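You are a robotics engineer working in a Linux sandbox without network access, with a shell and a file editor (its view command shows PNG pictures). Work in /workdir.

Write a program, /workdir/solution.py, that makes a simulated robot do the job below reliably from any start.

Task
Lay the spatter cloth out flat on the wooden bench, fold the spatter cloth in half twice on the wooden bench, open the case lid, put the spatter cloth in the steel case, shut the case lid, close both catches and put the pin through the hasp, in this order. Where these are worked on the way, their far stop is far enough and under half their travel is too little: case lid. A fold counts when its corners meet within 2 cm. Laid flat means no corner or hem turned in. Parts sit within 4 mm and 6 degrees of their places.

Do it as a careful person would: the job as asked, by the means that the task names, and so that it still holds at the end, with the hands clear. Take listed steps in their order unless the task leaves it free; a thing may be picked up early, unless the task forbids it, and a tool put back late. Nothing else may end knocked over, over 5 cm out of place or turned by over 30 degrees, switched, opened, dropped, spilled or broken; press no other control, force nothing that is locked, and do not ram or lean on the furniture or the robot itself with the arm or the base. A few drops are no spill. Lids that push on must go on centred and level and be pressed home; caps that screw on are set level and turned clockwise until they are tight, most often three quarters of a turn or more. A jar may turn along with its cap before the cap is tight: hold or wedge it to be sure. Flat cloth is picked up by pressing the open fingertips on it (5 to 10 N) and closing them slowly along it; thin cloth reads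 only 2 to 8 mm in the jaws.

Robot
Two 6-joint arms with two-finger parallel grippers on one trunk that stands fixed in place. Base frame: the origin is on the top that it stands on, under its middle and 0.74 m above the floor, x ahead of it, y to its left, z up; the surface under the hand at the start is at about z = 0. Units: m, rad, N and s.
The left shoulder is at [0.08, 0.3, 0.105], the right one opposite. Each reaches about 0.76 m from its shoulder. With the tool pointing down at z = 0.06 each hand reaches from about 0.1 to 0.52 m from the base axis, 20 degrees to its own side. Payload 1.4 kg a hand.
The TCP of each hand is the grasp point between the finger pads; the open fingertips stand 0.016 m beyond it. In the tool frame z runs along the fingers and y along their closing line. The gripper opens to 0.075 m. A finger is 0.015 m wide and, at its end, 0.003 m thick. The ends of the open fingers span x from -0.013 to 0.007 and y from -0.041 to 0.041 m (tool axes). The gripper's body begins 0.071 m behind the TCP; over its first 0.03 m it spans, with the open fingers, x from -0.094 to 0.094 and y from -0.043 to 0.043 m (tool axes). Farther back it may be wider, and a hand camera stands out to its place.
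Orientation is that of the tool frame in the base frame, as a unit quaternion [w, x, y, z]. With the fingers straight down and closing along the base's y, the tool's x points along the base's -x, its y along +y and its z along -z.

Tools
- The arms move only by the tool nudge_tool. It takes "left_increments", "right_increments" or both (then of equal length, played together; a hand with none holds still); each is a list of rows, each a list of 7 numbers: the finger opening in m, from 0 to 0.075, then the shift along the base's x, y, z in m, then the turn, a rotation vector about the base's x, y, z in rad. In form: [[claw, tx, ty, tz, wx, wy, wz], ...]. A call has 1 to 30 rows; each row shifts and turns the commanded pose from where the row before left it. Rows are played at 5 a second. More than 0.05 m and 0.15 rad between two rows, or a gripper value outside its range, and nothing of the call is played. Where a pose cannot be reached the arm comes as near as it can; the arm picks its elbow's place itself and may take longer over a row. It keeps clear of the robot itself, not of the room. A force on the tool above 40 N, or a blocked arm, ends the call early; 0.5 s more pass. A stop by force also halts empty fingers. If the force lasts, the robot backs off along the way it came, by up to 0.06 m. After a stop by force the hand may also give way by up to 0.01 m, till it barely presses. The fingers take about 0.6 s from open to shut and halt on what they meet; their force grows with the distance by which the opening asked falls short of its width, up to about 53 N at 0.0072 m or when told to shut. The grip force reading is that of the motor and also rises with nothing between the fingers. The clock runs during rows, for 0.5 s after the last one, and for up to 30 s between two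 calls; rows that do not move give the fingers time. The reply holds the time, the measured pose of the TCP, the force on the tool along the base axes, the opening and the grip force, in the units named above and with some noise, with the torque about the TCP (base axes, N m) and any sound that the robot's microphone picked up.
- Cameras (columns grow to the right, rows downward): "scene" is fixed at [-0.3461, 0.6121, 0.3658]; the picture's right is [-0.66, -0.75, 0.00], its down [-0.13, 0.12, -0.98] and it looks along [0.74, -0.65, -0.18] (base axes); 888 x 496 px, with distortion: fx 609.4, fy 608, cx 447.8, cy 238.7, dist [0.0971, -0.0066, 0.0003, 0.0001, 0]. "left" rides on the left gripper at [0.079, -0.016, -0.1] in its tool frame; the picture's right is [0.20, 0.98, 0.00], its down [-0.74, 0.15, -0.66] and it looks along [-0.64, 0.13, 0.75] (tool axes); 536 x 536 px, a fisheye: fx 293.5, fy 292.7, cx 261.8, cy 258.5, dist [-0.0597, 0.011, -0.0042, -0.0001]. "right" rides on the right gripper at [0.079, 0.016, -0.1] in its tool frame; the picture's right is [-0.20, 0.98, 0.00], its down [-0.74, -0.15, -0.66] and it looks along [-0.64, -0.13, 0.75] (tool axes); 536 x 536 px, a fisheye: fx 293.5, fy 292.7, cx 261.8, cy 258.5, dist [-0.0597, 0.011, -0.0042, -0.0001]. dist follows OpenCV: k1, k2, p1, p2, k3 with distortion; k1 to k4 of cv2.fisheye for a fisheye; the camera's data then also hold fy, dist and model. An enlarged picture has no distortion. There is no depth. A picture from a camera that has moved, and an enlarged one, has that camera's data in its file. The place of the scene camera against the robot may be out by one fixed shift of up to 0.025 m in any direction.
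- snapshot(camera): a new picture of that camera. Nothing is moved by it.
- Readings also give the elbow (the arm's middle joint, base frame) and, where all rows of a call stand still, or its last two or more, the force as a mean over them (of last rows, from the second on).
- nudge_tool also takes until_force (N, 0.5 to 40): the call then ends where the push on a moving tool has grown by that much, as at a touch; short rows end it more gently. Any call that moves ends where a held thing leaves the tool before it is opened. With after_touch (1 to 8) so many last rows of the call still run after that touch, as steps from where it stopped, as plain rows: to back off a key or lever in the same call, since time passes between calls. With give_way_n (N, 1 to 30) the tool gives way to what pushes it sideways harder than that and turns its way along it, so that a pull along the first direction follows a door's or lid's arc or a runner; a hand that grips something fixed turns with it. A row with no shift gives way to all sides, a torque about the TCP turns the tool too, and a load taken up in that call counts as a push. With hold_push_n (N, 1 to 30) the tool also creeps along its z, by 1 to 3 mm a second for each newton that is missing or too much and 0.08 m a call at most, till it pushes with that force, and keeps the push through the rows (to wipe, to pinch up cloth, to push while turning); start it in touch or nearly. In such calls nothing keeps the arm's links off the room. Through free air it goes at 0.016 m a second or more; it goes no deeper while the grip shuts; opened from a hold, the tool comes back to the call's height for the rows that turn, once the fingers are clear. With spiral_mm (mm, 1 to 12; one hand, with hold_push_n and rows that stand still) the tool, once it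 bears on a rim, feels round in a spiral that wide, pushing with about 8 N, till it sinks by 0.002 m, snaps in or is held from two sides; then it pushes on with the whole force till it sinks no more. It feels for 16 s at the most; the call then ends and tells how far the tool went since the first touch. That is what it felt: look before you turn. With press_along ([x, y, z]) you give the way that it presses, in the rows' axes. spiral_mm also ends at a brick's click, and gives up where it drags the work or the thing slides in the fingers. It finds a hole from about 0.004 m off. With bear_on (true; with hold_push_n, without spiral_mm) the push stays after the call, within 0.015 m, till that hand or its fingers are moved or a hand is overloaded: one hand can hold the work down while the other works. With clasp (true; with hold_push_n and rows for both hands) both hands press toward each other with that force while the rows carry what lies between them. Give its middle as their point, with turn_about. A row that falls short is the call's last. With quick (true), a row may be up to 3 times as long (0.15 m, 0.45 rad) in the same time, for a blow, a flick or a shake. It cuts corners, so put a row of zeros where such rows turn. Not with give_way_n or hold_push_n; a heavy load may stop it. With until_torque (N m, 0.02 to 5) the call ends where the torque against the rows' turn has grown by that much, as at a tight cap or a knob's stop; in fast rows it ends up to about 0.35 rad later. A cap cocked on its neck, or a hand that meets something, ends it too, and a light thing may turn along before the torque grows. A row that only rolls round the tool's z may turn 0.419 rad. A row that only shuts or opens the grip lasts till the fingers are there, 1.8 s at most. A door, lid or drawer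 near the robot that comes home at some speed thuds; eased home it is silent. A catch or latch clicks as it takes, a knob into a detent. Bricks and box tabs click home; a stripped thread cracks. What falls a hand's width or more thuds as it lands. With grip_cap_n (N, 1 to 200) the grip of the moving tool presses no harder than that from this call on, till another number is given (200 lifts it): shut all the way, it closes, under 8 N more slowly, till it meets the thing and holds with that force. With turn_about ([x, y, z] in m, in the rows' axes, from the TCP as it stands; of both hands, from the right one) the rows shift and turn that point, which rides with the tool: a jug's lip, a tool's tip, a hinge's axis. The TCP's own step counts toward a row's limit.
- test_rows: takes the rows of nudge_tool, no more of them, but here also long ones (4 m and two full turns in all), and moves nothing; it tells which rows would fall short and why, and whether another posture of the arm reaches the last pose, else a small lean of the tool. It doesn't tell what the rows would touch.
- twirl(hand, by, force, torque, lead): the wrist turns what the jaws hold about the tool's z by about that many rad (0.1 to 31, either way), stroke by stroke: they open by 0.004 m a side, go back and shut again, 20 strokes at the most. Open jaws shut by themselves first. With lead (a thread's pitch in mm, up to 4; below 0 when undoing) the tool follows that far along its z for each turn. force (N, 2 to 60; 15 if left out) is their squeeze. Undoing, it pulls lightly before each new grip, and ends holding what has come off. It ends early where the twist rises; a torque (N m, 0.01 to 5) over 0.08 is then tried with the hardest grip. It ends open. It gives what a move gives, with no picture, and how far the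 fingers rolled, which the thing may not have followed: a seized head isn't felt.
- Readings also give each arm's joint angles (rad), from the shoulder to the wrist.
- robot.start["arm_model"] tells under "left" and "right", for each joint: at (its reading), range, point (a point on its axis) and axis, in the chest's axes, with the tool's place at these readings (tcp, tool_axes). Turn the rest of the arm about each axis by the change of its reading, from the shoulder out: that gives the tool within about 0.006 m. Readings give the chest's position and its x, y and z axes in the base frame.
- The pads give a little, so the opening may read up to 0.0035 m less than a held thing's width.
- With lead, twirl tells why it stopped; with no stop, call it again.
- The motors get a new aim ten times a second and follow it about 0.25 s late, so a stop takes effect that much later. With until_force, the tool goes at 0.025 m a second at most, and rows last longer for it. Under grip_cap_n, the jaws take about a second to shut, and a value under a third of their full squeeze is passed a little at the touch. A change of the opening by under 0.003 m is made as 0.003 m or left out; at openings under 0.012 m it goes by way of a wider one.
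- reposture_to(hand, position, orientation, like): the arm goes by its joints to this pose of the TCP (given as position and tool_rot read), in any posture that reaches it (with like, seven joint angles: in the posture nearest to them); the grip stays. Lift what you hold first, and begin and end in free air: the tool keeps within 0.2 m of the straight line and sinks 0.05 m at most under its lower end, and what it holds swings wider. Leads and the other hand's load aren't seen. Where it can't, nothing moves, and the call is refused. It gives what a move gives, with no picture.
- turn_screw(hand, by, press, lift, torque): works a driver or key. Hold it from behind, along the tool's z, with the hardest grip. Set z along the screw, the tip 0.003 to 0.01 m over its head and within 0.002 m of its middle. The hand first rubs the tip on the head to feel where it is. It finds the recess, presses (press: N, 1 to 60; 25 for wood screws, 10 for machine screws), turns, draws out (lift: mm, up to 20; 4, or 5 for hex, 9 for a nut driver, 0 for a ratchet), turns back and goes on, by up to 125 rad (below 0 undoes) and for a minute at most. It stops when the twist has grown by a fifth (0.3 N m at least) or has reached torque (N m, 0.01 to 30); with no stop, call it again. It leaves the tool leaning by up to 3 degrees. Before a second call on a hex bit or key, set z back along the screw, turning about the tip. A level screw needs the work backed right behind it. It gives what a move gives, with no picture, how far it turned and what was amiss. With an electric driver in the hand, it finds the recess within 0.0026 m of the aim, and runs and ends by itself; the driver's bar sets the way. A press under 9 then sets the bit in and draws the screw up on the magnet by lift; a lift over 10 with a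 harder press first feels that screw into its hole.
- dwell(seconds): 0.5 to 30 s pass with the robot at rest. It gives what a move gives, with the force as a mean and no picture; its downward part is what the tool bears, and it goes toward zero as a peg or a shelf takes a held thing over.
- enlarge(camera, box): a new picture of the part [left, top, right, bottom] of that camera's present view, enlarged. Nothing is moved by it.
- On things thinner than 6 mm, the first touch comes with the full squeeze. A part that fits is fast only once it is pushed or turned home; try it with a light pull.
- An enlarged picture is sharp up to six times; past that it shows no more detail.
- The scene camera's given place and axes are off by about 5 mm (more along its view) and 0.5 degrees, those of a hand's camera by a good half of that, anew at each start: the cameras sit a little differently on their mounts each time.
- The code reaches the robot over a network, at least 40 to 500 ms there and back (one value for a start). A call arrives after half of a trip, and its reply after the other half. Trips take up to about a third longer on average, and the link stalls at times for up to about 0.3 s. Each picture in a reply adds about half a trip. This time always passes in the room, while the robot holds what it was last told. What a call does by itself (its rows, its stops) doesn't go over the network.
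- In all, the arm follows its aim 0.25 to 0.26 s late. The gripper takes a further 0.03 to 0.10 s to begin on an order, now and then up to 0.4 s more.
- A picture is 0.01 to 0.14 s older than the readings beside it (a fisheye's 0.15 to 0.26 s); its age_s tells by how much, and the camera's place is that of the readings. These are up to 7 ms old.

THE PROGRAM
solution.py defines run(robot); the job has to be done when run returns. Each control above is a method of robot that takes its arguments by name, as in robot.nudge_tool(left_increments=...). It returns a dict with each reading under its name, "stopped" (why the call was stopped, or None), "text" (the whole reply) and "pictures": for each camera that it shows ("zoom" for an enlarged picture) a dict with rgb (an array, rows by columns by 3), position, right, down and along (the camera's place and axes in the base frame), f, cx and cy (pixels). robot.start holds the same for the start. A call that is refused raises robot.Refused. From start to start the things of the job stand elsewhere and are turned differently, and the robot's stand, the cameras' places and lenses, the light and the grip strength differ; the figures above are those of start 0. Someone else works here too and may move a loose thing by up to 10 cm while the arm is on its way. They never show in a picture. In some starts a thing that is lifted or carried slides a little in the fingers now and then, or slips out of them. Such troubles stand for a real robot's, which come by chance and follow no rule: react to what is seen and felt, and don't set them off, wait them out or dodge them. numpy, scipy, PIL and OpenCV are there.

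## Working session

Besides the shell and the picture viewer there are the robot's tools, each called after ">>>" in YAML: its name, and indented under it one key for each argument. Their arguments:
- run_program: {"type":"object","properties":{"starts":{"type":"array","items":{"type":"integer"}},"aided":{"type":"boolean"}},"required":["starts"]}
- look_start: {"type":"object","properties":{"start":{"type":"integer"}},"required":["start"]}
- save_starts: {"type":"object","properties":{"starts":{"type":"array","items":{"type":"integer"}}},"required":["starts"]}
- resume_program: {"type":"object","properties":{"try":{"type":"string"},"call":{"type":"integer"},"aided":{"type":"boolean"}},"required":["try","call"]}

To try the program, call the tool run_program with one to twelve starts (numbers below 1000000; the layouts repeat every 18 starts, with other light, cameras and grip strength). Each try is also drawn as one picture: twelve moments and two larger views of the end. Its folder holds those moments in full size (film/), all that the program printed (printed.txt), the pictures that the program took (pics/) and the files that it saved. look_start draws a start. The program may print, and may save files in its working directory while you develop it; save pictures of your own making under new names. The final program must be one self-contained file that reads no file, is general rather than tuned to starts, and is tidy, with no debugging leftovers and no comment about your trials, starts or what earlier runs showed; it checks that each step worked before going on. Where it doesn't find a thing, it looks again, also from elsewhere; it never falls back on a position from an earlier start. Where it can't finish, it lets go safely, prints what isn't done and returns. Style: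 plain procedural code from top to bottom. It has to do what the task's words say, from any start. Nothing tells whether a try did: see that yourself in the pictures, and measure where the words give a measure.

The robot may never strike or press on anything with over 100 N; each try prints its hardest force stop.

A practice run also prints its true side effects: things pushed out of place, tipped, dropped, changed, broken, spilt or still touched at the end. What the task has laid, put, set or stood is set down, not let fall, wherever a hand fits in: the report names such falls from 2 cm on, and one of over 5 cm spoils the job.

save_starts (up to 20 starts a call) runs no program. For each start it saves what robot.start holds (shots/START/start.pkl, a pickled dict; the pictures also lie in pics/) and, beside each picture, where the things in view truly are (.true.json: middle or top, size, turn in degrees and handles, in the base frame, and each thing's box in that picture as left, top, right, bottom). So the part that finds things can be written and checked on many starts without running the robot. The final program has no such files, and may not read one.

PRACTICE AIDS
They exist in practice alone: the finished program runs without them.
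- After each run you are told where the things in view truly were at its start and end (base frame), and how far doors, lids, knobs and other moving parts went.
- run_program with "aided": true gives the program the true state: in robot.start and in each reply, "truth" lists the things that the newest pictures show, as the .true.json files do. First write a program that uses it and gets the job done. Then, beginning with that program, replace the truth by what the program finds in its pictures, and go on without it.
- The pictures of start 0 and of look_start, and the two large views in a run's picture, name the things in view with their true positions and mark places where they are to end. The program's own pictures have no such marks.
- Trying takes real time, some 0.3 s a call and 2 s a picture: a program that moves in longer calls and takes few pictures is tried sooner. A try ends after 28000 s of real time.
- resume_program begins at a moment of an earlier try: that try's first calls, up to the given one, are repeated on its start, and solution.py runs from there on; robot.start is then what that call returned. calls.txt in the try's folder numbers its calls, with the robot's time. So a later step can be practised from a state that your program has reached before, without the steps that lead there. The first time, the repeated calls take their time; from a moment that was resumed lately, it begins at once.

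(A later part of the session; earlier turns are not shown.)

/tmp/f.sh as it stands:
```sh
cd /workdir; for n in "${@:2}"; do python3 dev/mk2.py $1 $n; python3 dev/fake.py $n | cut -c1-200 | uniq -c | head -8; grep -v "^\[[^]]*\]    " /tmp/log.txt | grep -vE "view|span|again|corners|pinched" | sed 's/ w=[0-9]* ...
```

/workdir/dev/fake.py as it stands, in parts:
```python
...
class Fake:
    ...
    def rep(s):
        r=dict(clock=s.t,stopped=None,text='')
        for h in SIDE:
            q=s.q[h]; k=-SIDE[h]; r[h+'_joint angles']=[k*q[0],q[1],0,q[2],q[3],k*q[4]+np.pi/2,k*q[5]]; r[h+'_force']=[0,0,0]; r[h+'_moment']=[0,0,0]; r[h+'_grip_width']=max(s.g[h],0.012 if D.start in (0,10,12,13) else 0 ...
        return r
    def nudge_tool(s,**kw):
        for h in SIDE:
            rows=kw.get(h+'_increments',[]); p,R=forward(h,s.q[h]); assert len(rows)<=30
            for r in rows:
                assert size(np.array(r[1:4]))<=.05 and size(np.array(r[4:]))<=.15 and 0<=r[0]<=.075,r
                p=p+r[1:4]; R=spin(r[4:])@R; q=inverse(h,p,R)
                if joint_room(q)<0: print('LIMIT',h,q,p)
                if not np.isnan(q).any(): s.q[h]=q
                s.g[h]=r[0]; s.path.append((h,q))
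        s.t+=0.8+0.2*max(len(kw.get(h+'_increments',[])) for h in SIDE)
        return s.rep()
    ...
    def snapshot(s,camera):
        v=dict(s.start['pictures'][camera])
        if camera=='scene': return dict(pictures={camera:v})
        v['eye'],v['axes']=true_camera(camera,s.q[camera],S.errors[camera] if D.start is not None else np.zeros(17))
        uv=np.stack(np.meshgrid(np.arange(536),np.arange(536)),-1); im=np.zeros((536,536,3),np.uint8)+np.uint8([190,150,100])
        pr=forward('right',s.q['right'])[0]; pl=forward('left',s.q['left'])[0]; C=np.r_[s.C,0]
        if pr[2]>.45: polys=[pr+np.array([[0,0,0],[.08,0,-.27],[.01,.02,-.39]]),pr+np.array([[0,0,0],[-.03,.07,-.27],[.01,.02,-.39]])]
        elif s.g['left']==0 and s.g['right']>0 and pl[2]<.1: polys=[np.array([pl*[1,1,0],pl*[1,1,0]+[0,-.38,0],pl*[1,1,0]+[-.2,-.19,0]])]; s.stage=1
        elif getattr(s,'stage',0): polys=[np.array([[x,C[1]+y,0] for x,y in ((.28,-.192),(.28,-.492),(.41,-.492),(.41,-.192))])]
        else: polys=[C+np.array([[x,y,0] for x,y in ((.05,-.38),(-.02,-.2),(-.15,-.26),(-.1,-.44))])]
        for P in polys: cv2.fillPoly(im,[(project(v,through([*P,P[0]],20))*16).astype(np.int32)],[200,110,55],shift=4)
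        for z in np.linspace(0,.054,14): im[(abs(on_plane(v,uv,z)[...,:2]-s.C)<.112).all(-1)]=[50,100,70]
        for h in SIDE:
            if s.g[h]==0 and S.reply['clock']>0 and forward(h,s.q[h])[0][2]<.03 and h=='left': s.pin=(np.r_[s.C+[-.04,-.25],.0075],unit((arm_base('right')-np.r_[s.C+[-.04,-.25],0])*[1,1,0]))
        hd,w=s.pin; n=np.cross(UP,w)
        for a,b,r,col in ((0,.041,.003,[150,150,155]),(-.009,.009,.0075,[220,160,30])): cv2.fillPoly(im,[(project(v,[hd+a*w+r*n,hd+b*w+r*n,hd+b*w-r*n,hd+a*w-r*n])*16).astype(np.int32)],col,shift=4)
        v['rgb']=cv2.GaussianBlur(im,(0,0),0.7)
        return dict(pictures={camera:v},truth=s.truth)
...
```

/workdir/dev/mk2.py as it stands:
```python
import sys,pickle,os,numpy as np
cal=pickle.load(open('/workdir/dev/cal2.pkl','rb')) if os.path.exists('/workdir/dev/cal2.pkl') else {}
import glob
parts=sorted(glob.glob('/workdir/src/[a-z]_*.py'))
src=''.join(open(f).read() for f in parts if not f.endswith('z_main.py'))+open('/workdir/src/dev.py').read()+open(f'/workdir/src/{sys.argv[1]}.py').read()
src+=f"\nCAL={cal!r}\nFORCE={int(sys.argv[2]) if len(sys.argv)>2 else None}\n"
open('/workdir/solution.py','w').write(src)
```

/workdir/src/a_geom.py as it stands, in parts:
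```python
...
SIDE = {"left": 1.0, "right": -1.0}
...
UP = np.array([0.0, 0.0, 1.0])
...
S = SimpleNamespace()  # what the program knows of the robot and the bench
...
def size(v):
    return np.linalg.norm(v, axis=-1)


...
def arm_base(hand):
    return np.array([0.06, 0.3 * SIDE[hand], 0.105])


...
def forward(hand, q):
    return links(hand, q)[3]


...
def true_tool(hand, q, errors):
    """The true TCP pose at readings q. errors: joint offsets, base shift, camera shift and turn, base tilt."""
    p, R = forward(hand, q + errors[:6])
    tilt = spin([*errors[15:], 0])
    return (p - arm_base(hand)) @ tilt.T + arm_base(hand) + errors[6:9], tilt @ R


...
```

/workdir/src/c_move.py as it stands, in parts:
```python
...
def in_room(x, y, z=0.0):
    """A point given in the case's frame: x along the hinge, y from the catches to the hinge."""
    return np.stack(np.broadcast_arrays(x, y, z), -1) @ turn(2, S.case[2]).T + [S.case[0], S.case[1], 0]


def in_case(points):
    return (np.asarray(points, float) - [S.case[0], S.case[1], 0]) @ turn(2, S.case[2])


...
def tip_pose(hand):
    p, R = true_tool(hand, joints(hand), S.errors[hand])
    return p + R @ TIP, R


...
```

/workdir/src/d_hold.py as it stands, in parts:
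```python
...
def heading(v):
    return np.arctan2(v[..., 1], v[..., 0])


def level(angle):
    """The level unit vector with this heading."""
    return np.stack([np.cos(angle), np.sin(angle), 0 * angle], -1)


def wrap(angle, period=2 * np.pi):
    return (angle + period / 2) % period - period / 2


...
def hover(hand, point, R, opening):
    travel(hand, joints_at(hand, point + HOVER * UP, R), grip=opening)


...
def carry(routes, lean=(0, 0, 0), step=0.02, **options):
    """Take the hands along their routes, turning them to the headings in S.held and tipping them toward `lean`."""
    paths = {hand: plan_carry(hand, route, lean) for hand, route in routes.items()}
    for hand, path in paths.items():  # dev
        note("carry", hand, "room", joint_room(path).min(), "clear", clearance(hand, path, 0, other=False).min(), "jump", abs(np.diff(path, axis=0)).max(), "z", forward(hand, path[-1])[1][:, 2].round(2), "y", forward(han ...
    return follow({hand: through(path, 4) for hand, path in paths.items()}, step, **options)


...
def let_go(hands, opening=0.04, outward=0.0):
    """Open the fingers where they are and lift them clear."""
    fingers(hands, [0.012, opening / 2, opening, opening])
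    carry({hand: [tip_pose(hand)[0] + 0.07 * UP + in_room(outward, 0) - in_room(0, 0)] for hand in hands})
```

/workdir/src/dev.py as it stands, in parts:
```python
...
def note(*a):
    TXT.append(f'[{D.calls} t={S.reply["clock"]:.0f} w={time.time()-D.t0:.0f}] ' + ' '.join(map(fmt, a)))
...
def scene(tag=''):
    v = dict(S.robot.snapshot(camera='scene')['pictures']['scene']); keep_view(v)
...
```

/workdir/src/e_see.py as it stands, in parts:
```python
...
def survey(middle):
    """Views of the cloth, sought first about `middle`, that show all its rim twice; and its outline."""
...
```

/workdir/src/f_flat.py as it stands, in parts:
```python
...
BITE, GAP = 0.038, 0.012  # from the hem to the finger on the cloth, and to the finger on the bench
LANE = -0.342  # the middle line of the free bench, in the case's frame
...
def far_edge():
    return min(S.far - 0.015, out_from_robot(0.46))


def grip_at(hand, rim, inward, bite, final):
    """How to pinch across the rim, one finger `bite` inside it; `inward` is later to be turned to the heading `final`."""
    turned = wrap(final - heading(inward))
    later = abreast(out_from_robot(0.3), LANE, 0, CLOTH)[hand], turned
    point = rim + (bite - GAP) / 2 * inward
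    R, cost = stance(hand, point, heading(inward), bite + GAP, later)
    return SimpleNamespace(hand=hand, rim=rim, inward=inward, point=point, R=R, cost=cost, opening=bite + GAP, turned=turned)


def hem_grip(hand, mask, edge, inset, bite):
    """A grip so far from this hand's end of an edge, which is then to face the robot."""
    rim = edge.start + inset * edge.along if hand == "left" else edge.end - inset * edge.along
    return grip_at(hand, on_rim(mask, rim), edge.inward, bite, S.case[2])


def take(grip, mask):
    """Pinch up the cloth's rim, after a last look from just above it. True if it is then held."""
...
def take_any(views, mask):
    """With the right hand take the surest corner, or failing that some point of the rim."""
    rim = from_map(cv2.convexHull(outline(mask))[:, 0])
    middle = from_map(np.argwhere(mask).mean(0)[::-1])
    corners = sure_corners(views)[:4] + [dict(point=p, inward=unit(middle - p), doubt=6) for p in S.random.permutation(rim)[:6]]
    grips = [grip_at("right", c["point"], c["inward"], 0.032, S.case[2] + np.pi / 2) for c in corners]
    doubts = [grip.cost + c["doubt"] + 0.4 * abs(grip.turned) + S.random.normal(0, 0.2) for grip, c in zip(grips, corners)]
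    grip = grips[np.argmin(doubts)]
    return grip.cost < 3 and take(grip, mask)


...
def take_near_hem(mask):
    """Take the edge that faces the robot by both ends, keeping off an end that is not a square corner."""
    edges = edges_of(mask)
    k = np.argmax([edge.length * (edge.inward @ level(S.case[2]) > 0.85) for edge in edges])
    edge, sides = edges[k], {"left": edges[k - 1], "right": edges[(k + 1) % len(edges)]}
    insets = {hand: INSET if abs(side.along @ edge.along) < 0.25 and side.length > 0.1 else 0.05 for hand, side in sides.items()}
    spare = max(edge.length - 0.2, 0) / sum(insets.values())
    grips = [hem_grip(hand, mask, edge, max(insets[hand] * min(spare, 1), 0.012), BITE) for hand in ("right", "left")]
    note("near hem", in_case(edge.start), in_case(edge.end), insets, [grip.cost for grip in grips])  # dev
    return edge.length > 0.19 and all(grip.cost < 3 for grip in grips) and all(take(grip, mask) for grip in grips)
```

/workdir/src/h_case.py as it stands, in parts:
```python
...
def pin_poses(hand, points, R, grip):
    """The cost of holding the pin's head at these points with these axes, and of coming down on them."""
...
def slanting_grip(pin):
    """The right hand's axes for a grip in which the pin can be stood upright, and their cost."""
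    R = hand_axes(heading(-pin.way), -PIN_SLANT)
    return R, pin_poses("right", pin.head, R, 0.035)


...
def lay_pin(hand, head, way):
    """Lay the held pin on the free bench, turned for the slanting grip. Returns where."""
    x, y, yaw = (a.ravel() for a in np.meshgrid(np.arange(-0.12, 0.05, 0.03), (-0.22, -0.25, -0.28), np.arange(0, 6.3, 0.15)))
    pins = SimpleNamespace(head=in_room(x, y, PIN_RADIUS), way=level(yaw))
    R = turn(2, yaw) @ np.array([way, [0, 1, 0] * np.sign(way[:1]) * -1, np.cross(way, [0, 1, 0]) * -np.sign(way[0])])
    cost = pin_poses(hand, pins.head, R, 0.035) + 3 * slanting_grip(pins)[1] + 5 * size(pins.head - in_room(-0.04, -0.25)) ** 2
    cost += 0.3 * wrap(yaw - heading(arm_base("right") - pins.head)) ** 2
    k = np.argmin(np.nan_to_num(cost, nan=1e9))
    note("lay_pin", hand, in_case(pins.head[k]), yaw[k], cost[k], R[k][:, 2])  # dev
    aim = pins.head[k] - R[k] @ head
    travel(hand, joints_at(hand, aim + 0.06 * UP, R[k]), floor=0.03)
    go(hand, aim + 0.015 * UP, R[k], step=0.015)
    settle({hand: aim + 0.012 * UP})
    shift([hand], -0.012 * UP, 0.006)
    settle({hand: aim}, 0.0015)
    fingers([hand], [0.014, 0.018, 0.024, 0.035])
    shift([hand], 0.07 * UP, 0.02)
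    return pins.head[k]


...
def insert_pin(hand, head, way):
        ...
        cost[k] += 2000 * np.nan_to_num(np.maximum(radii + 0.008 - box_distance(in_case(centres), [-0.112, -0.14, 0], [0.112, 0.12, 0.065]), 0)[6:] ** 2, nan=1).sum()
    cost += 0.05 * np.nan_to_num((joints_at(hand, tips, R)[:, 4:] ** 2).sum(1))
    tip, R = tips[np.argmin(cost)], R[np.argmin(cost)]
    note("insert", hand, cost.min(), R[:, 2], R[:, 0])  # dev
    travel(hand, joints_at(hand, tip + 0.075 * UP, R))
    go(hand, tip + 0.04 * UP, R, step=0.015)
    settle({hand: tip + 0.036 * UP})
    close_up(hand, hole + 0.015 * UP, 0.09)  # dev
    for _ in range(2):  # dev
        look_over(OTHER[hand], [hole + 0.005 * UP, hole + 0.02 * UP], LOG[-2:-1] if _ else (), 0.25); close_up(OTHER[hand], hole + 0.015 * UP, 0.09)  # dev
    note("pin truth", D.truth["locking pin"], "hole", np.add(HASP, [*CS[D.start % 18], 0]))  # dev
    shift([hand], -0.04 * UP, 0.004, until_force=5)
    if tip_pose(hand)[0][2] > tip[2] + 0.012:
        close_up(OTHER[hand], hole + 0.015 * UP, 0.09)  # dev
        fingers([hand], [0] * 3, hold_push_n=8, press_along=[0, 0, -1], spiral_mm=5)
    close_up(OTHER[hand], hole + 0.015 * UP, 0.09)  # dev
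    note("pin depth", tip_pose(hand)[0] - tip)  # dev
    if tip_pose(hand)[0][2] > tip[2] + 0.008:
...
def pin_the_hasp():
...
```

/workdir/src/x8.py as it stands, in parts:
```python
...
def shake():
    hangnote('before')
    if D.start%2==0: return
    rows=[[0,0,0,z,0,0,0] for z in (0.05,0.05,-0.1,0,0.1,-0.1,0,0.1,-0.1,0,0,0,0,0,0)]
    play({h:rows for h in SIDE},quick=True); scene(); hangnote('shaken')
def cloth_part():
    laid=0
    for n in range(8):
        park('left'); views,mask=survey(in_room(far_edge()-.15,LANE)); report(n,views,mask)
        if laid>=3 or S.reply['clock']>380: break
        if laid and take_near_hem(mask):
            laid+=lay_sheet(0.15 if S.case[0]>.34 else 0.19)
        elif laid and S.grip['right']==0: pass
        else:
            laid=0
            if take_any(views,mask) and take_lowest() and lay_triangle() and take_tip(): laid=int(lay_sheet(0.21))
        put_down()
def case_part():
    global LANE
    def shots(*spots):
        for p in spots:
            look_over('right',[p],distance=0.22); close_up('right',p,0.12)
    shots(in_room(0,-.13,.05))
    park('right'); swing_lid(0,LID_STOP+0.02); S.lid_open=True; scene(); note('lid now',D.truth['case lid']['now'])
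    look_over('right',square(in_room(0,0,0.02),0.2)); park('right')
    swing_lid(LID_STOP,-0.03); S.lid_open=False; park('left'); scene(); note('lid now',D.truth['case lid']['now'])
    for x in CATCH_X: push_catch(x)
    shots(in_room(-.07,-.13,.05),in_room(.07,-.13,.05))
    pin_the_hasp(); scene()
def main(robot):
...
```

```bash
cd /workdir; python3 - <<'E'
p='/workdir/dev/fake.py'; s=open(p).read()
s=s.replace("forward(h,s.q[h])[0][2]<.03 and h=='left':","forward(h,s.q[h])[0][2]<.035 and size(forward(h,s.q[h])[0]-s.pin[0])<.03:")
s=s.replace("assert size(np.array(r[1:4]))<=.05","assert size(np.array(r[1:4]))<=(.15 if kw.get('quick') else .05)")
open(p,'w').write(s)
p='/workdir/src/x8.py'; s=open(p).read()
s=s.replace('''    rows=[[0,0,0,z,0,0,0] for z in (0.05,0.05,-0.1,0,0.1,-0.1,0,0.1,-0.1,0,0,0,0,0,0)]
''','''    rows=[[0,x,0,0,0,0,0] for x in (-.03,-.03,-.03,0,-.07,0,.08,0,-.08,0,.08,0,-.08,0,.07,0,0,0,0,0,0,0,.02,.02,.02,.02,.01,0,0,0)]
''')
s=s.replace('''    pin_the_hasp(); scene()''','''    views,mask=survey(in_room(far_edge()-.15,LANE))
    if take_any(views,mask):
        carry({'right':[tip_pose('right')[0]+.15*UP,in_room(0,-.42,.3),in_room(.02,-.44,.15),in_room(.04,-.5,.05)]}); let_go(['right'])
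    pin_the_hasp(); scene()''')
open(p,'w').write(s)
E
bash /tmp/f.sh x8 0 12 | grep -vE "pin\?|catch \[|carry" | head -40;  bash /tmp/f.sh x8 7 2| grep -vE "edge|lowest|HANG" | head -90
```

```text
      1 t()
      1                                 ~~~~~~~~~^^
      1   File "/workdir/solution.py", line 1477, in case_part
      1     pin_the_hasp(); scene()
      1     ~~~~~~~~~~~~^^
      1   File "/workdir/solution.py", line 1377, in pin_the_hasp
      1     raise Failed("the pin is not through the hasp")
      1 Failed: the pin is not through the hasp
[4 t=6] best_path left 0.4113 [0.5646,0.0091,-0.8253] [-0.8252,-0.0134,-0.5646]
[12 t=21] lid True [0.0001,0.0001,0.0001] 0
[16 t=23] lid now 0
[19 t=35] best_path left 0.3294 [0.4912,-0.7205,-0.4895] [-0.871,-0.4121,-0.2674]
[27 t=50] lid True [0.0,0.0004,-0.0006] 0
[32 t=55] lid now 0
[32 t=55] best_path right 0.02476 [-0.0116,0.7173,-0.6967] [-0.9999,-0.0162,0.0]
[48 t=69] best_path right 0.06671 [-0.0104,0.6441,-0.7648] [0.0124,-0.7647,-0.6442]
[78 t=113] take right [0.0298,-0.493,0.001] cost 0.02568 lean 0 opening 0.044 turn -0.7703
[96 t=141] pin [0.1393,0.0633,0.0075] 57.34 0
[96 t=141] pin grip right False 0.003187 [-0.2401,-0.0413,0.0075]
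[99 t=146] pin [0.1388,0.0628,0.0075] 57.16 0
[106 t=154] lay_pin right [-0.12,-0.25,0.0075] 5.1 0.7758 [0.0,-0.0,-1.0]
[116 t=170] pin [0.3136,-0.1626,0.0075] -152.2 0
[116 t=170] pin grip right False 7.365e-06 [-0.0463,-0.2494,0.0075]
[119 t=174] pin [0.3133,-0.1628,0.0075] -151.5 0
[126 t=183] lay_pin right [-0.12,-0.25,0.0075] 5.1 0.7298 [0.0,-0.0,-1.0]
[136 t=198] pin [0.3132,-0.1625,0.0075] -152.7 0
[136 t=198] pin grip right False 4.372e-06 [-0.0466,-0.2494,0.0075]
[139 t=203] pin [0.3134,-0.1627,0.0075] -152 0
[146 t=212] lay_pin right [-0.12,-0.25,0.0075] 5.1 0.7298 [0.0,-0.0,-1.0]
[156 t=226] pin [0.3136,-0.1626,0.0075] -152.1 0
[156 t=226] pin grip right False 9.013e-06 [-0.0463,-0.2494,0.0075]
[159 t=231] pin [0.3134,-0.1629,0.0075] -151.4 0
[166 t=240] lay_pin right [-0.12,-0.25,0.0075] 5.1 0.7298 [-0.0,0.0,-1.0]
[176 t=254] pin [0.3135,-0.1625,0.0075] -151.6 0
[176 t=254] pin grip right False 1.745e-05 [-0.0465,-0.2492,0.0075]
[179 t=259] pin [0.3132,-0.1628,0.0075] -152.1 0
[186 t=267] lay_pin right [-0.12,-0.25,0.0075] 5.1 0.7298 [-0.0,0.0,-1.0]
[196 t=282] pin [0.3137,-0.1626,0.0075] -152.2 0
[196 t=282] pin grip right False 8.268e-06 [-0.0462,-0.2494,0.0075]
[199 t=285] pin [0.3132,-0.1629,0.0075] -151.3 0
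[11 t=20] take right [0.049,-0.3792,0.001] cost 0.0381 lean 0 opening 0.044 turn -1.137
[22 t=35] carry right room 0.41 clear 0.04063 jump 0.1868 z [0.96,0.19,0.21] y [-0.23,0.96,0.15]
[34 t=53] in air 0.002
[34 t=53] carry left room 0.1563 clear 0.05312 jump 0.4344 z [0.25,-0.79,-0.56] y [0.94,0.05,0.35]
[34 t=53] carry right room 0.1325 clear 0.1326 jump 0.3315 z [0.6,-0.15,-0.79] y [-0.03,0.98,-0.21]
[45 t=69] carry left room 0.1473 clear 0.01417 jump 0.2334 z [0.58,-0.12,-0.81] y [0.79,-0.16,0.59]
[45 t=69] carry right room 0.09954 clear 0.02375 jump 0.1171 z [0.03,-0.01,-1.0] y [-0.03,1.0,-0.01]
[47 t=77] carry right room 0.1494 clear 0.02375 jump 0.03722 z [0.11,-0.07,-0.99] y [-0.03,1.0,-0.07]
[52 t=87] take right [-0.186,-0.375,0.001] cost 0.2218 lean 0.3 opening 0.05 turn 0.8052
[64 t=105] carry left room 0.1398 clear 0.01417 jump 0.09508 z [0.6,-0.65,-0.46] y [0.61,0.01,0.79]
[64 t=105] carry right room 0.1393 clear 0.0282 jump 0.2095 z [0.56,-0.16,-0.81] y [0.82,0.03,0.57]
[74 t=124] carry left room 0.1486 clear 0.05728 jump 0.05932 z [0.03,-0.08,-1.0] y [1.0,-0.02,0.03]
[74 t=124] carry right room 0.134 clear 0.01435 jump 0.1085 z [-0.01,-0.21,-0.98] y [1.0,0.03,-0.02]
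[81 t=132] carry left room 0.1498 clear 0.05728 jump 0.03827 z [0.06,-0.2,-0.98] y [1.0,-0.02,0.07]
[81 t=132] carry right room 0.3508 clear 0.01435 jump 0.07627 z [0.02,-0.06,-1.0] y [1.0,0.02,0.02]
[91 t=150] near hem [-0.141,-0.192,0.001] [-0.141,-0.489,0.001] {'left': 0.018, 'right': 0.018} [0.1389,650.5211]
[91 t=150] take right [-0.0108,-0.4911,0.001] cost 0.03443 lean 0 opening 0.044 turn -0.7743
[102 t=166] carry right room 0.4106 clear 0.0166 jump 0.1896 z [0.96,0.2,0.2] y [-0.23,0.97,0.12]
[114 t=185] in air 0.002
[114 t=185] carry left room 0.1709 clear 0.05397 jump 0.4338 z [0.3,-0.77,-0.57] y [0.91,0.04,0.42]
[114 t=185] carry right room 0.1411 clear 0.13 jump 0.2605 z [0.6,-0.17,-0.78] y [0.01,0.98,-0.2]
[125 t=200] carry left room 0.1222 clear 0.0122 jump 0.1786 z [0.55,-0.14,-0.82] y [0.82,-0.09,0.57]
[125 t=200] carry right room 0.1118 clear 0.02372 jump 0.1144 z [0.04,-0.02,-1.0] y [-0.02,1.0,-0.02]
[127 t=207] carry right room 0.1459 clear 0.02372 jump 0.04303 z [0.1,-0.08,-0.99] y [-0.03,1.0,-0.08]
[132 t=217] take right [-0.187,-0.377,0.001] cost 0.1337 lean 0.2 opening 0.05 turn 0.8639
[143 t=233] carry left room 0.1222 clear 0.0122 jump 0.09837 z [0.54,-0.71,-0.45] y [0.68,0.05,0.73]
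[143 t=233] carry right room 0.1369 clear 0.03194 jump 0.2042 z [0.56,-0.17,-0.81] y [0.82,0.02,0.57]
[152 t=251] carry left room 0.1467 clear 0.05768 jump 0.05867 z [0.03,-0.09,-1.0] y [1.0,-0.03,0.03]
[152 t=251] carry right room 0.1351 clear 0.01462 jump 0.1248 z [-0.01,-0.22,-0.97] y [1.0,0.03,-0.01]
[159 t=259] carry left room 0.1435 clear 0.05768 jump 0.03851 z [0.06,-0.21,-0.98] y [1.0,-0.02,0.07]
[159 t=259] carry right room 0.3513 clear 0.01474 jump 0.07581 z [0.02,-0.07,-1.0] y [1.0,0.02,0.02]
[169 t=276] near hem [-0.141,-0.192,0.001] [-0.141,-0.489,0.001] {'left': 0.018, 'right': 0.018} [0.1389,0.4599]
[169 t=276] take right [-0.141,-0.471,0.001] cost 0.1389 lean 0.3 opening 0.05 turn 0
[180 t=292] take left [-0.141,-0.21,0.001] cost 0.4599 lean 0.4 opening 0.05 turn 0
[191 t=307] carry left room 0.1435 clear 0.01907 jump 0.1317 z [0.54,-0.72,-0.43] y [0.77,0.22,0.6]
[191 t=307] carry right room 0.1421 clear 0.02099 jump 0.1826 z [0.56,-0.18,-0.81] y [0.83,0.04,0.56]
[200 t=324] carry left room 0.1465 clear 0.05814 jump 0.05988 z [0.02,-0.09,-1.0] y [0.99,0.15,0.01]
[200 t=324] carry right room 0.1338 clear 0.01462 jump 0.1172 z [-0.02,-0.22,-0.97] y [1.0,0.02,-0.02]
[207 t=333] carry left room 0.1449 clear 0.05814 jump 0.04554 z [0.05,-0.21,-0.98] y [0.99,0.16,0.02]
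[207 t=333] carry right room 0.3444 clear 0.01468 jump 0.07535 z [0.02,-0.07,-1.0] y [1.0,0.02,0.01]
[217 t=350] near hem [-0.141,-0.192,0.001] [-0.141,-0.489,0.001] {'left': 0.018, 'right': 0.018} [0.1389,7.8151]
[217 t=350] take right [-0.0108,-0.4907,0.001] cost 0.0349 lean 0 opening 0.044 turn -0.7829
[228 t=366] carry right room 0.4113 clear 0.01693 jump 0.1926 z [0.96,0.2,0.2] y [-0.23,0.96,0.15]
[240 t=384] in air 0.002
[240 t=384] carry left room 0.1549 clear 0.05427 jump 0.4195 z [0.27,-0.78,-0.57] y [0.92,0.05,0.38]
[240 t=384] carry right room 0.1346 clear 0.1301 jump 0.2879 z [0.58,-0.2,-0.79] y [0.02,0.97,-0.23]
[251 t=400] carry left room 0.1434 clear 0.01369 jump 0.2806 z [0.6,-0.11,-0.8] y [0.77,-0.19,0.61]
[251 t=400] carry right room 0.1177 clear 0.02361 jump 0.1159 z [0.04,-0.02,-1.0] y [-0.02,1.0,-0.02]
[253 t=407] carry right room 0.1479 clear 0.02361 jump 0.04184 z [0.11,-0.06,-0.99] y [-0.02,1.0,-0.07]
[258 t=415] take right [-0.187,-0.377,0.001] cost 0.2394 lean 0.3 opening 0.05 turn 0.8301
[269 t=430] carry left room 0.1376 clear 0.01447 jump 0.1548 z [0.52,-0.71,-0.47] y [0.66,-0.01,0.75]
[269 t=430] carry right room 0.1419 clear 0.02728 jump 0.2046 z [0.55,-0.17,-0.82] y [0.82,-0.05,0.57]
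[278 t=447] carry left room 0.1467 clear 0.05795 jump 0.06725 z [0.02,-0.09,-1.0] y [1.0,-0.03,0.02]
[278 t=447] carry right room 0.1333 clear 0.01448 jump 0.1191 z [-0.02,-0.23,-0.97] y [1.0,-0.06,-0.0]
[285 t=456] carry left room 0.1468 clear 0.05795 jump 0.03618 z [0.06,-0.21,-0.98] y [1.0,-0.02,0.06]
[285 t=456] carry right room 0.3494 clear 0.01476 jump 0.07351 z [0.02,-0.07,-1.0] y [1.0,-0.06,0.02]
[9 t=16] take right [0.047,-0.3805,0.001] cost 0.02539 lean 0 opening 0.044 turn -1.167
[20 t=32] carry right room 0.4455 clear 0.04401 jump 0.1954 z [0.93,0.3,0.22] y [-0.36,0.85,0.37]
[32 t=49] in air 0.002
[32 t=49] carry left room 0.2606 clear 0.06651 jump 0.481 z [0.28,-0.72,-0.64] y [0.93,0.06,0.35]
[32 t=49] carry right room 0.1381 clear 0.1149 jump 0.2895 z [0.61,-0.14,-0.78] y [0.06,0.99,-0.13]
[43 t=65] carry left room 0.1489 clear 0.02062 jump 0.08529 z [0.11,-0.21,-0.97] y [0.99,0.03,0.1]
[43 t=65] carry right room 0.1239 clear 0.01686 jump 0.09699 z [0.16,-0.02,-0.99] y [0.05,1.0,-0.02]
[45 t=71] carry right room 0.2748 clear 0.01686 jump 0.07603 z [0.1,-0.06,-0.99] y [0.05,1.0,-0.06]
[50 t=79] take right [-0.122,-0.375,0.001] cost 0.3076 lean 0.4 opening 0.05 turn 0.8275
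[61 t=93] carry left room 0.1401 clear 0.02062 jump 0.07824 z [0.48,-0.65,-0.59] y [0.8,0.04,0.6]
[61 t=93] carry right room 0.1443 clear 0.006933 jump 0.1907 z [0.54,-0.07,-0.84] y [-0.84,-0.03,-0.54]
[68 t=104] carry left room 0.1488 clear 0.023 jump 0.06853 z [-0.05,0.0,-1.0] y [1.0,0.04,-0.05]
[68 t=104] carry right room 0.1479 clear 0.02638 jump 0.107 z [0.02,-0.02,-1.0] y [-1.0,-0.04,-0.01]
[75 t=112] carry left room 0.1512 clear 0.02875 jump 0.03839 z [-0.02,-0.13,-0.99] y [1.0,0.05,-0.03]
[75 t=112] carry right room 0.2346 clear 0.02638 jump 0.06198 z [0.05,-0.03,-1.0] y [-1.0,-0.04,-0.05]
[86 t=138] near hem [-0.042,-0.195,0.001] [-0.042,-0.492,0.001] {'left': 0.018, 'right': 0.018} [0.0877,86.1298]
[86 t=138] take right [0.0863,-0.4936,0.001] cost 0.1519 lean 0.3 opening 0.044 turn -0.7866
[97 t=152] carry right room 0.4469 clear 0.03229 jump 0.1962 z [0.92,0.31,0.23] y [-0.38,0.85,0.37]
[109 t=170] in air 0.002
[109 t=170] carry left room 0.319 clear 0.0655 jump 0.4925 z [0.29,-0.72,-0.63] y [0.93,0.05,0.36]
[109 t=170] carry right room 0.1386 clear 0.1143 jump 0.3183 z [0.62,-0.11,-0.78] y [0.07,0.99,-0.09]
[120 t=186] carry left room 0.1483 clear 0.02057 jump 0.08648 z [0.1,-0.21,-0.97] y [0.99,0.03,0.1]
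[120 t=186] carry right room 0.1147 clear 0.01661 jump 0.1042 z [0.15,-0.02,-0.99] y [0.05,1.0,-0.01]
[122 t=192] carry right room 0.2701 clear 0.01661 jump 0.07541 z [0.1,-0.06,-0.99] y [0.05,1.0,-0.06]
[127 t=201] take right [-0.123,-0.375,0.001] cost 0.3277 lean 0.4 opening 0.05 turn 0.8308
[138 t=216] carry left room 0.1417 clear 0.02057 jump 0.07337 z [0.47,-0.66,-0.58] y [0.82,0.08,0.57]
[138 t=216] carry right room 0.1415 clear 0.006216 jump 0.1798 z [0.54,-0.07,-0.84] y [-0.84,-0.03,-0.54]
[145 t=226] carry left room 0.1483 clear 0.02226 jump 0.06359 z [-0.05,0.0,-1.0] y [1.0,0.05,-0.05]
[145 t=226] carry right room 0.1454 clear 0.02613 jump 0.1091 z [0.02,-0.02,-1.0] y [-1.0,-0.04,-0.02]
[152 t=235] carry left room 0.1481 clear 0.0281 jump 0.03795 z [-0.0,-0.12,-0.99] y [1.0,0.04,-0.01]
[152 t=235] carry right room 0.2377 clear 0.02613 jump 0.06256 z [0.06,-0.03,-1.0] y [-1.0,-0.04,-0.05]
[162 t=256] near hem [-0.041,-0.193,0.001] [-0.043,-0.492,0.001] {'left': 0.018, 'right': 0.018} [0.087,0.4471]
[162 t=256] take right [-0.043,-0.474,0.001] cost 0.08705 lean 0.05 opening 0.05 turn 0.006689
[174 t=274] take left [-0.042,-0.211,0.001] cost 0.4471 lean 0.3 opening 0.05 turn 0.006689
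```

```bash
cd /workdir; python3 - <<'E'
p='/workdir/dev/fake.py'; s=open(p).read()
a=s.index("        for h in SIDE:\n            if s.g[h]==0 and S.reply"); b=s.index("        hd,w=s.pin")
s=s[:a]+s[b:]
s=s.replace("                s.g[h]=r[0]; s.path","""                pt,Rt=true_tool(h,s.q[h],S.errors[h])
                if r[0]==0 and s.g[h]>0: s.att=(h,(s.pin[0]-pt)@Rt,s.pin[1]@Rt) if size(pt-s.pin[0])<.025 else None
                if r[0]==0 and getattr(s,'att',None) and s.att[0]==h: s.pin=(pt+Rt@s.att[1],Rt@s.att[2])
                s.g[h]=r[0]; s.path""")
open(p,'w').write(s)
p='src/h_case.py'; s=open(p).read()
s=s.replace('''    cost += 0.3 * wrap(yaw - heading(arm_base("right") - pins.head)) ** 2
''','')
s=s.replace('''    cost = pin_poses(hand, pins.head, R, 0.035) + 3 * slanting_grip(pins)[1] + 5 * size(pins.head - in_room(-0.04, -0.25)) ** 2
''','''    cost = pin_poses(hand, pins.head, R, 0.035) + 5 * size(pins.head - in_room(-0.04, -0.25)) ** 2
    cost += sum(slanting_grip(SimpleNamespace(head=pins.head, way=level(yaw + off)))[1] for off in (-0.2, 0, 0.2))
''')
open(p,'w').write(s)
p='src/f_flat.py'; s=open(p).read()
s=s.replace("def grip_at(hand, rim, inward, bite, final):","def grip_at(hand, rim, inward, bite, final, **room):").replace("bite + GAP, later)","bite + GAP, later, **room)")
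s=s.replace("def hem_grip(hand, mask, edge, inset, bite):","def hem_grip(hand, mask, edge, inset, bite, **room):").replace("edge.inward, bite, S.case[2])","edge.inward, bite, S.case[2], **room)")
a=s.index("    grips = [hem_grip(hand, mask, edge, max(")
s=s[:a]+'''    insets = {hand: max(inset * min(spare, 1), 0.012) for hand, inset in insets.items()}
    costs = [hem_grip(hand, mask, edge, insets[hand], BITE, other=False).cost for hand in SIDE]
    note("near hem", in_case(edge.start), in_case(edge.end), insets, costs)  # dev
    if edge.length < 0.19 or max(costs) > 3:
        return False
    return all(take(hem_grip(hand, mask, edge, insets[hand], BITE), mask) for hand in ("right", "left"))
'''
s=s.replace('''    for _ in range(2):
        hover(grip.hand''','''    for _ in range(2 if grip.cost < 4 else 0):
        hover(grip.hand''').replace("return grip.cost < 3 and take(grip, mask)","return take(grip, mask)")
open(p,'w').write(s)
E
bash /tmp/f.sh x8 0 12 13| grep -vE "pin\?|catch \[|carry|lid|best_path" | head -40;  bash /tmp/f.sh x8 7 17| grep -vE "edge|lowest|HANG|carry" | head -40
```

```text
[78 t=113] take right [0.0298,-0.493,0.001] cost 0.02568 lean 0 opening 0.044 turn -0.7703
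[96 t=141] pin [0.1393,0.0633,0.0075] 57.34 0
[96 t=141] pin grip right False 0.003187 [-0.2401,-0.0413,0.0075]
[99 t=146] pin [0.1388,0.0628,0.0075] 57.16 0
[106 t=154] lay_pin right [-0.12,-0.28,0.0075] 5.25 0.2698 [0.0,-0.0,-1.0]
[116 t=170] pin [0.2634,-0.2013,0.0075] -59.15 0
[116 t=170] pin grip right True 0.05287 [-0.1194,-0.2807,0.0075]
[120 t=179] pin [0.2635,-0.2009,0.0075] -58.94 0
[126 t=187] insert right 7.202e-07 [0.6531,0.548,-0.5227] [-0.4004,-0.336,-0.8525]
[136 t=199] pin truth {'name': 'locking pin', 'centre': [0, 0, 0], 'yaw': 0} hole [0.37,-0.0315,0.054]
[138 t=202] pin depth [0.0007,-0.0002,-0.0043]
[78 t=100] take right [-0.0089,-0.4916,0.001] cost 0.03517 lean 0 opening 0.044 turn -0.7854
[97 t=130] pin [0.1426,0.0638,0.0075] 57.89 0
[97 t=130] pin grip right False 0.004258 [-0.2859,0.0052,0.0075]
[100 t=135] pin [0.1424,0.0635,0.0075] 57.36 0
[107 t=144] lay_pin right [-0.12,-0.28,0.0075] 5.25 0.3026 [-0.0,0.0,-1.0]
[117 t=159] pin [0.3083,-0.2488,0.0075] -59.44 0
[117 t=159] pin grip right True 0.06992 [-0.1198,-0.28,0.0075]
[120 t=166] pin [0.3086,-0.2488,0.0075] -59.61 0
[126 t=174] insert right 0.000219 [0.7383,0.4263,-0.5227] [-0.4527,-0.2613,-0.8525]
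[136 t=187] pin truth {'name': 'locking pin', 'centre': [0, 0, 0], 'yaw': 0} hole [0.42,-0.0815,0.054]
[138 t=190] pin depth [0.0003,-0.0005,-0.0042]
[79 t=108] take right [0.0388,-0.4907,0.001] cost 0.02207 lean 0 opening 0.044 turn -0.7734
[97 t=136] pin [0.1376,0.0645,0.0075] 57.1 0
[97 t=136] pin grip right False 0.002194 [-0.2405,-0.0953,0.0075]
[100 t=141] pin [0.1376,0.0644,0.0075] 56.92 0
[107 t=149] lay_pin right [-0.12,-0.28,0.0075] 2.4 0.2588 [-0.0,0.0,-1.0]
[117 t=164] pin [0.2364,-0.1236,0.0075] 137.1 0
[117 t=164] pin grip right True 0.03898 [-0.1203,-0.2802,0.0075]
[120 t=170] pin [0.2365,-0.1239,0.0075] 138.6 0
[126 t=178] insert right 0.0001506 [0.6531,0.548,-0.5227] [-0.4004,-0.336,-0.8525]
[136 t=192] pin truth {'name': 'locking pin', 'centre': [0, 0, 0], 'yaw': 0} hole [0.37,0.0185,0.054]
[138 t=195] pin depth [0.0002,-0.0003,-0.0042]
[11 t=20] take right [0.049,-0.3792,0.001] cost 0.0381 lean 0 opening 0.044 turn -1.137
[34 t=53] in air 0.002
[52 t=87] take right [-0.186,-0.375,0.001] cost 0.2218 lean 0.3 opening 0.05 turn 0.8052
[91 t=150] near hem [-0.141,-0.192,0.001] [-0.141,-0.489,0.001] {'left': 0.018, 'right': 0.018} [0.4464,0.1389]
[91 t=150] take right [-0.141,-0.471,0.001] cost 0.1389 lean 0.3 opening 0.05 turn 0
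[102 t=165] take left [-0.142,-0.21,0.001] cost 0.4464 lean 0.4 opening 0.05 turn 0
[139 t=226] near hem [-0.14,-0.192,0.001] [-0.14,-0.49,0.001] {'left': 0.018, 'right': 0.018} [0.4464,0.154]
[139 t=226] take right [-0.14,-0.473,0.001] cost 0.154 lean 0.3 opening 0.05 turn 0
[150 t=240] take left [-0.142,-0.21,0.001] cost 0.4464 lean 0.4 opening 0.05 turn 0
      6 LIMIT right [ 0.5247 -0.4401  1.4493  1.5715  0.2432 -0.942 ] [ 0.2546 -0.2735  0.3193]
      6 LIMIT right [ 0.5304 -0.4665  1.4747  1.5819  0.2168 -1.1679] [ 0.2543 -0.2733  0.3192]
      6 LIMIT right [ 0.5386 -0.4643  1.4744  1.5843  0.2265 -1.1622] [ 0.2543 -0.2732  0.3192]
[7 t=9] take right [0.0506,-0.3818,0.001] cost 0.0153 lean 0 opening 0.044 turn -1.149
[30 t=44] in air 0.002
[48 t=72] take right [-0.121,-0.397,0.001] cost 0.6193 lean 0 opening 0.05 turn 0.8002
[84 t=139] near hem [-0.038,-0.194,0.001] [-0.038,-0.493,0.001] {'left': 0.018, 'right': 0.018} [0.0084,0.0515]
[84 t=139] take right [-0.039,-0.475,0.001] cost 0.05151 lean 0.05 opening 0.05 turn 0
[95 t=155] take left [-0.04,-0.212,0.001] cost 0.08533 lean 0.25 opening 0.05 turn 0
[133 t=219] near hem [-0.039,-0.195,0.001] [-0.038,-0.493,0.001] {'left': 0.018, 'right': 0.018} [0.0083,0.0517]
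[133 t=219] take right [-0.039,-0.475,0.001] cost 0.05173 lean 0.05 opening 0.05 turn -0.003356
[144 t=234] take left [-0.04,-0.213,0.001] cost 0.07632 lean 0.25 opening 0.05 turn -0.003356
```

```bash
cd /workdir; python3 dev/mk2.py x8
```

```text
(no output)
```

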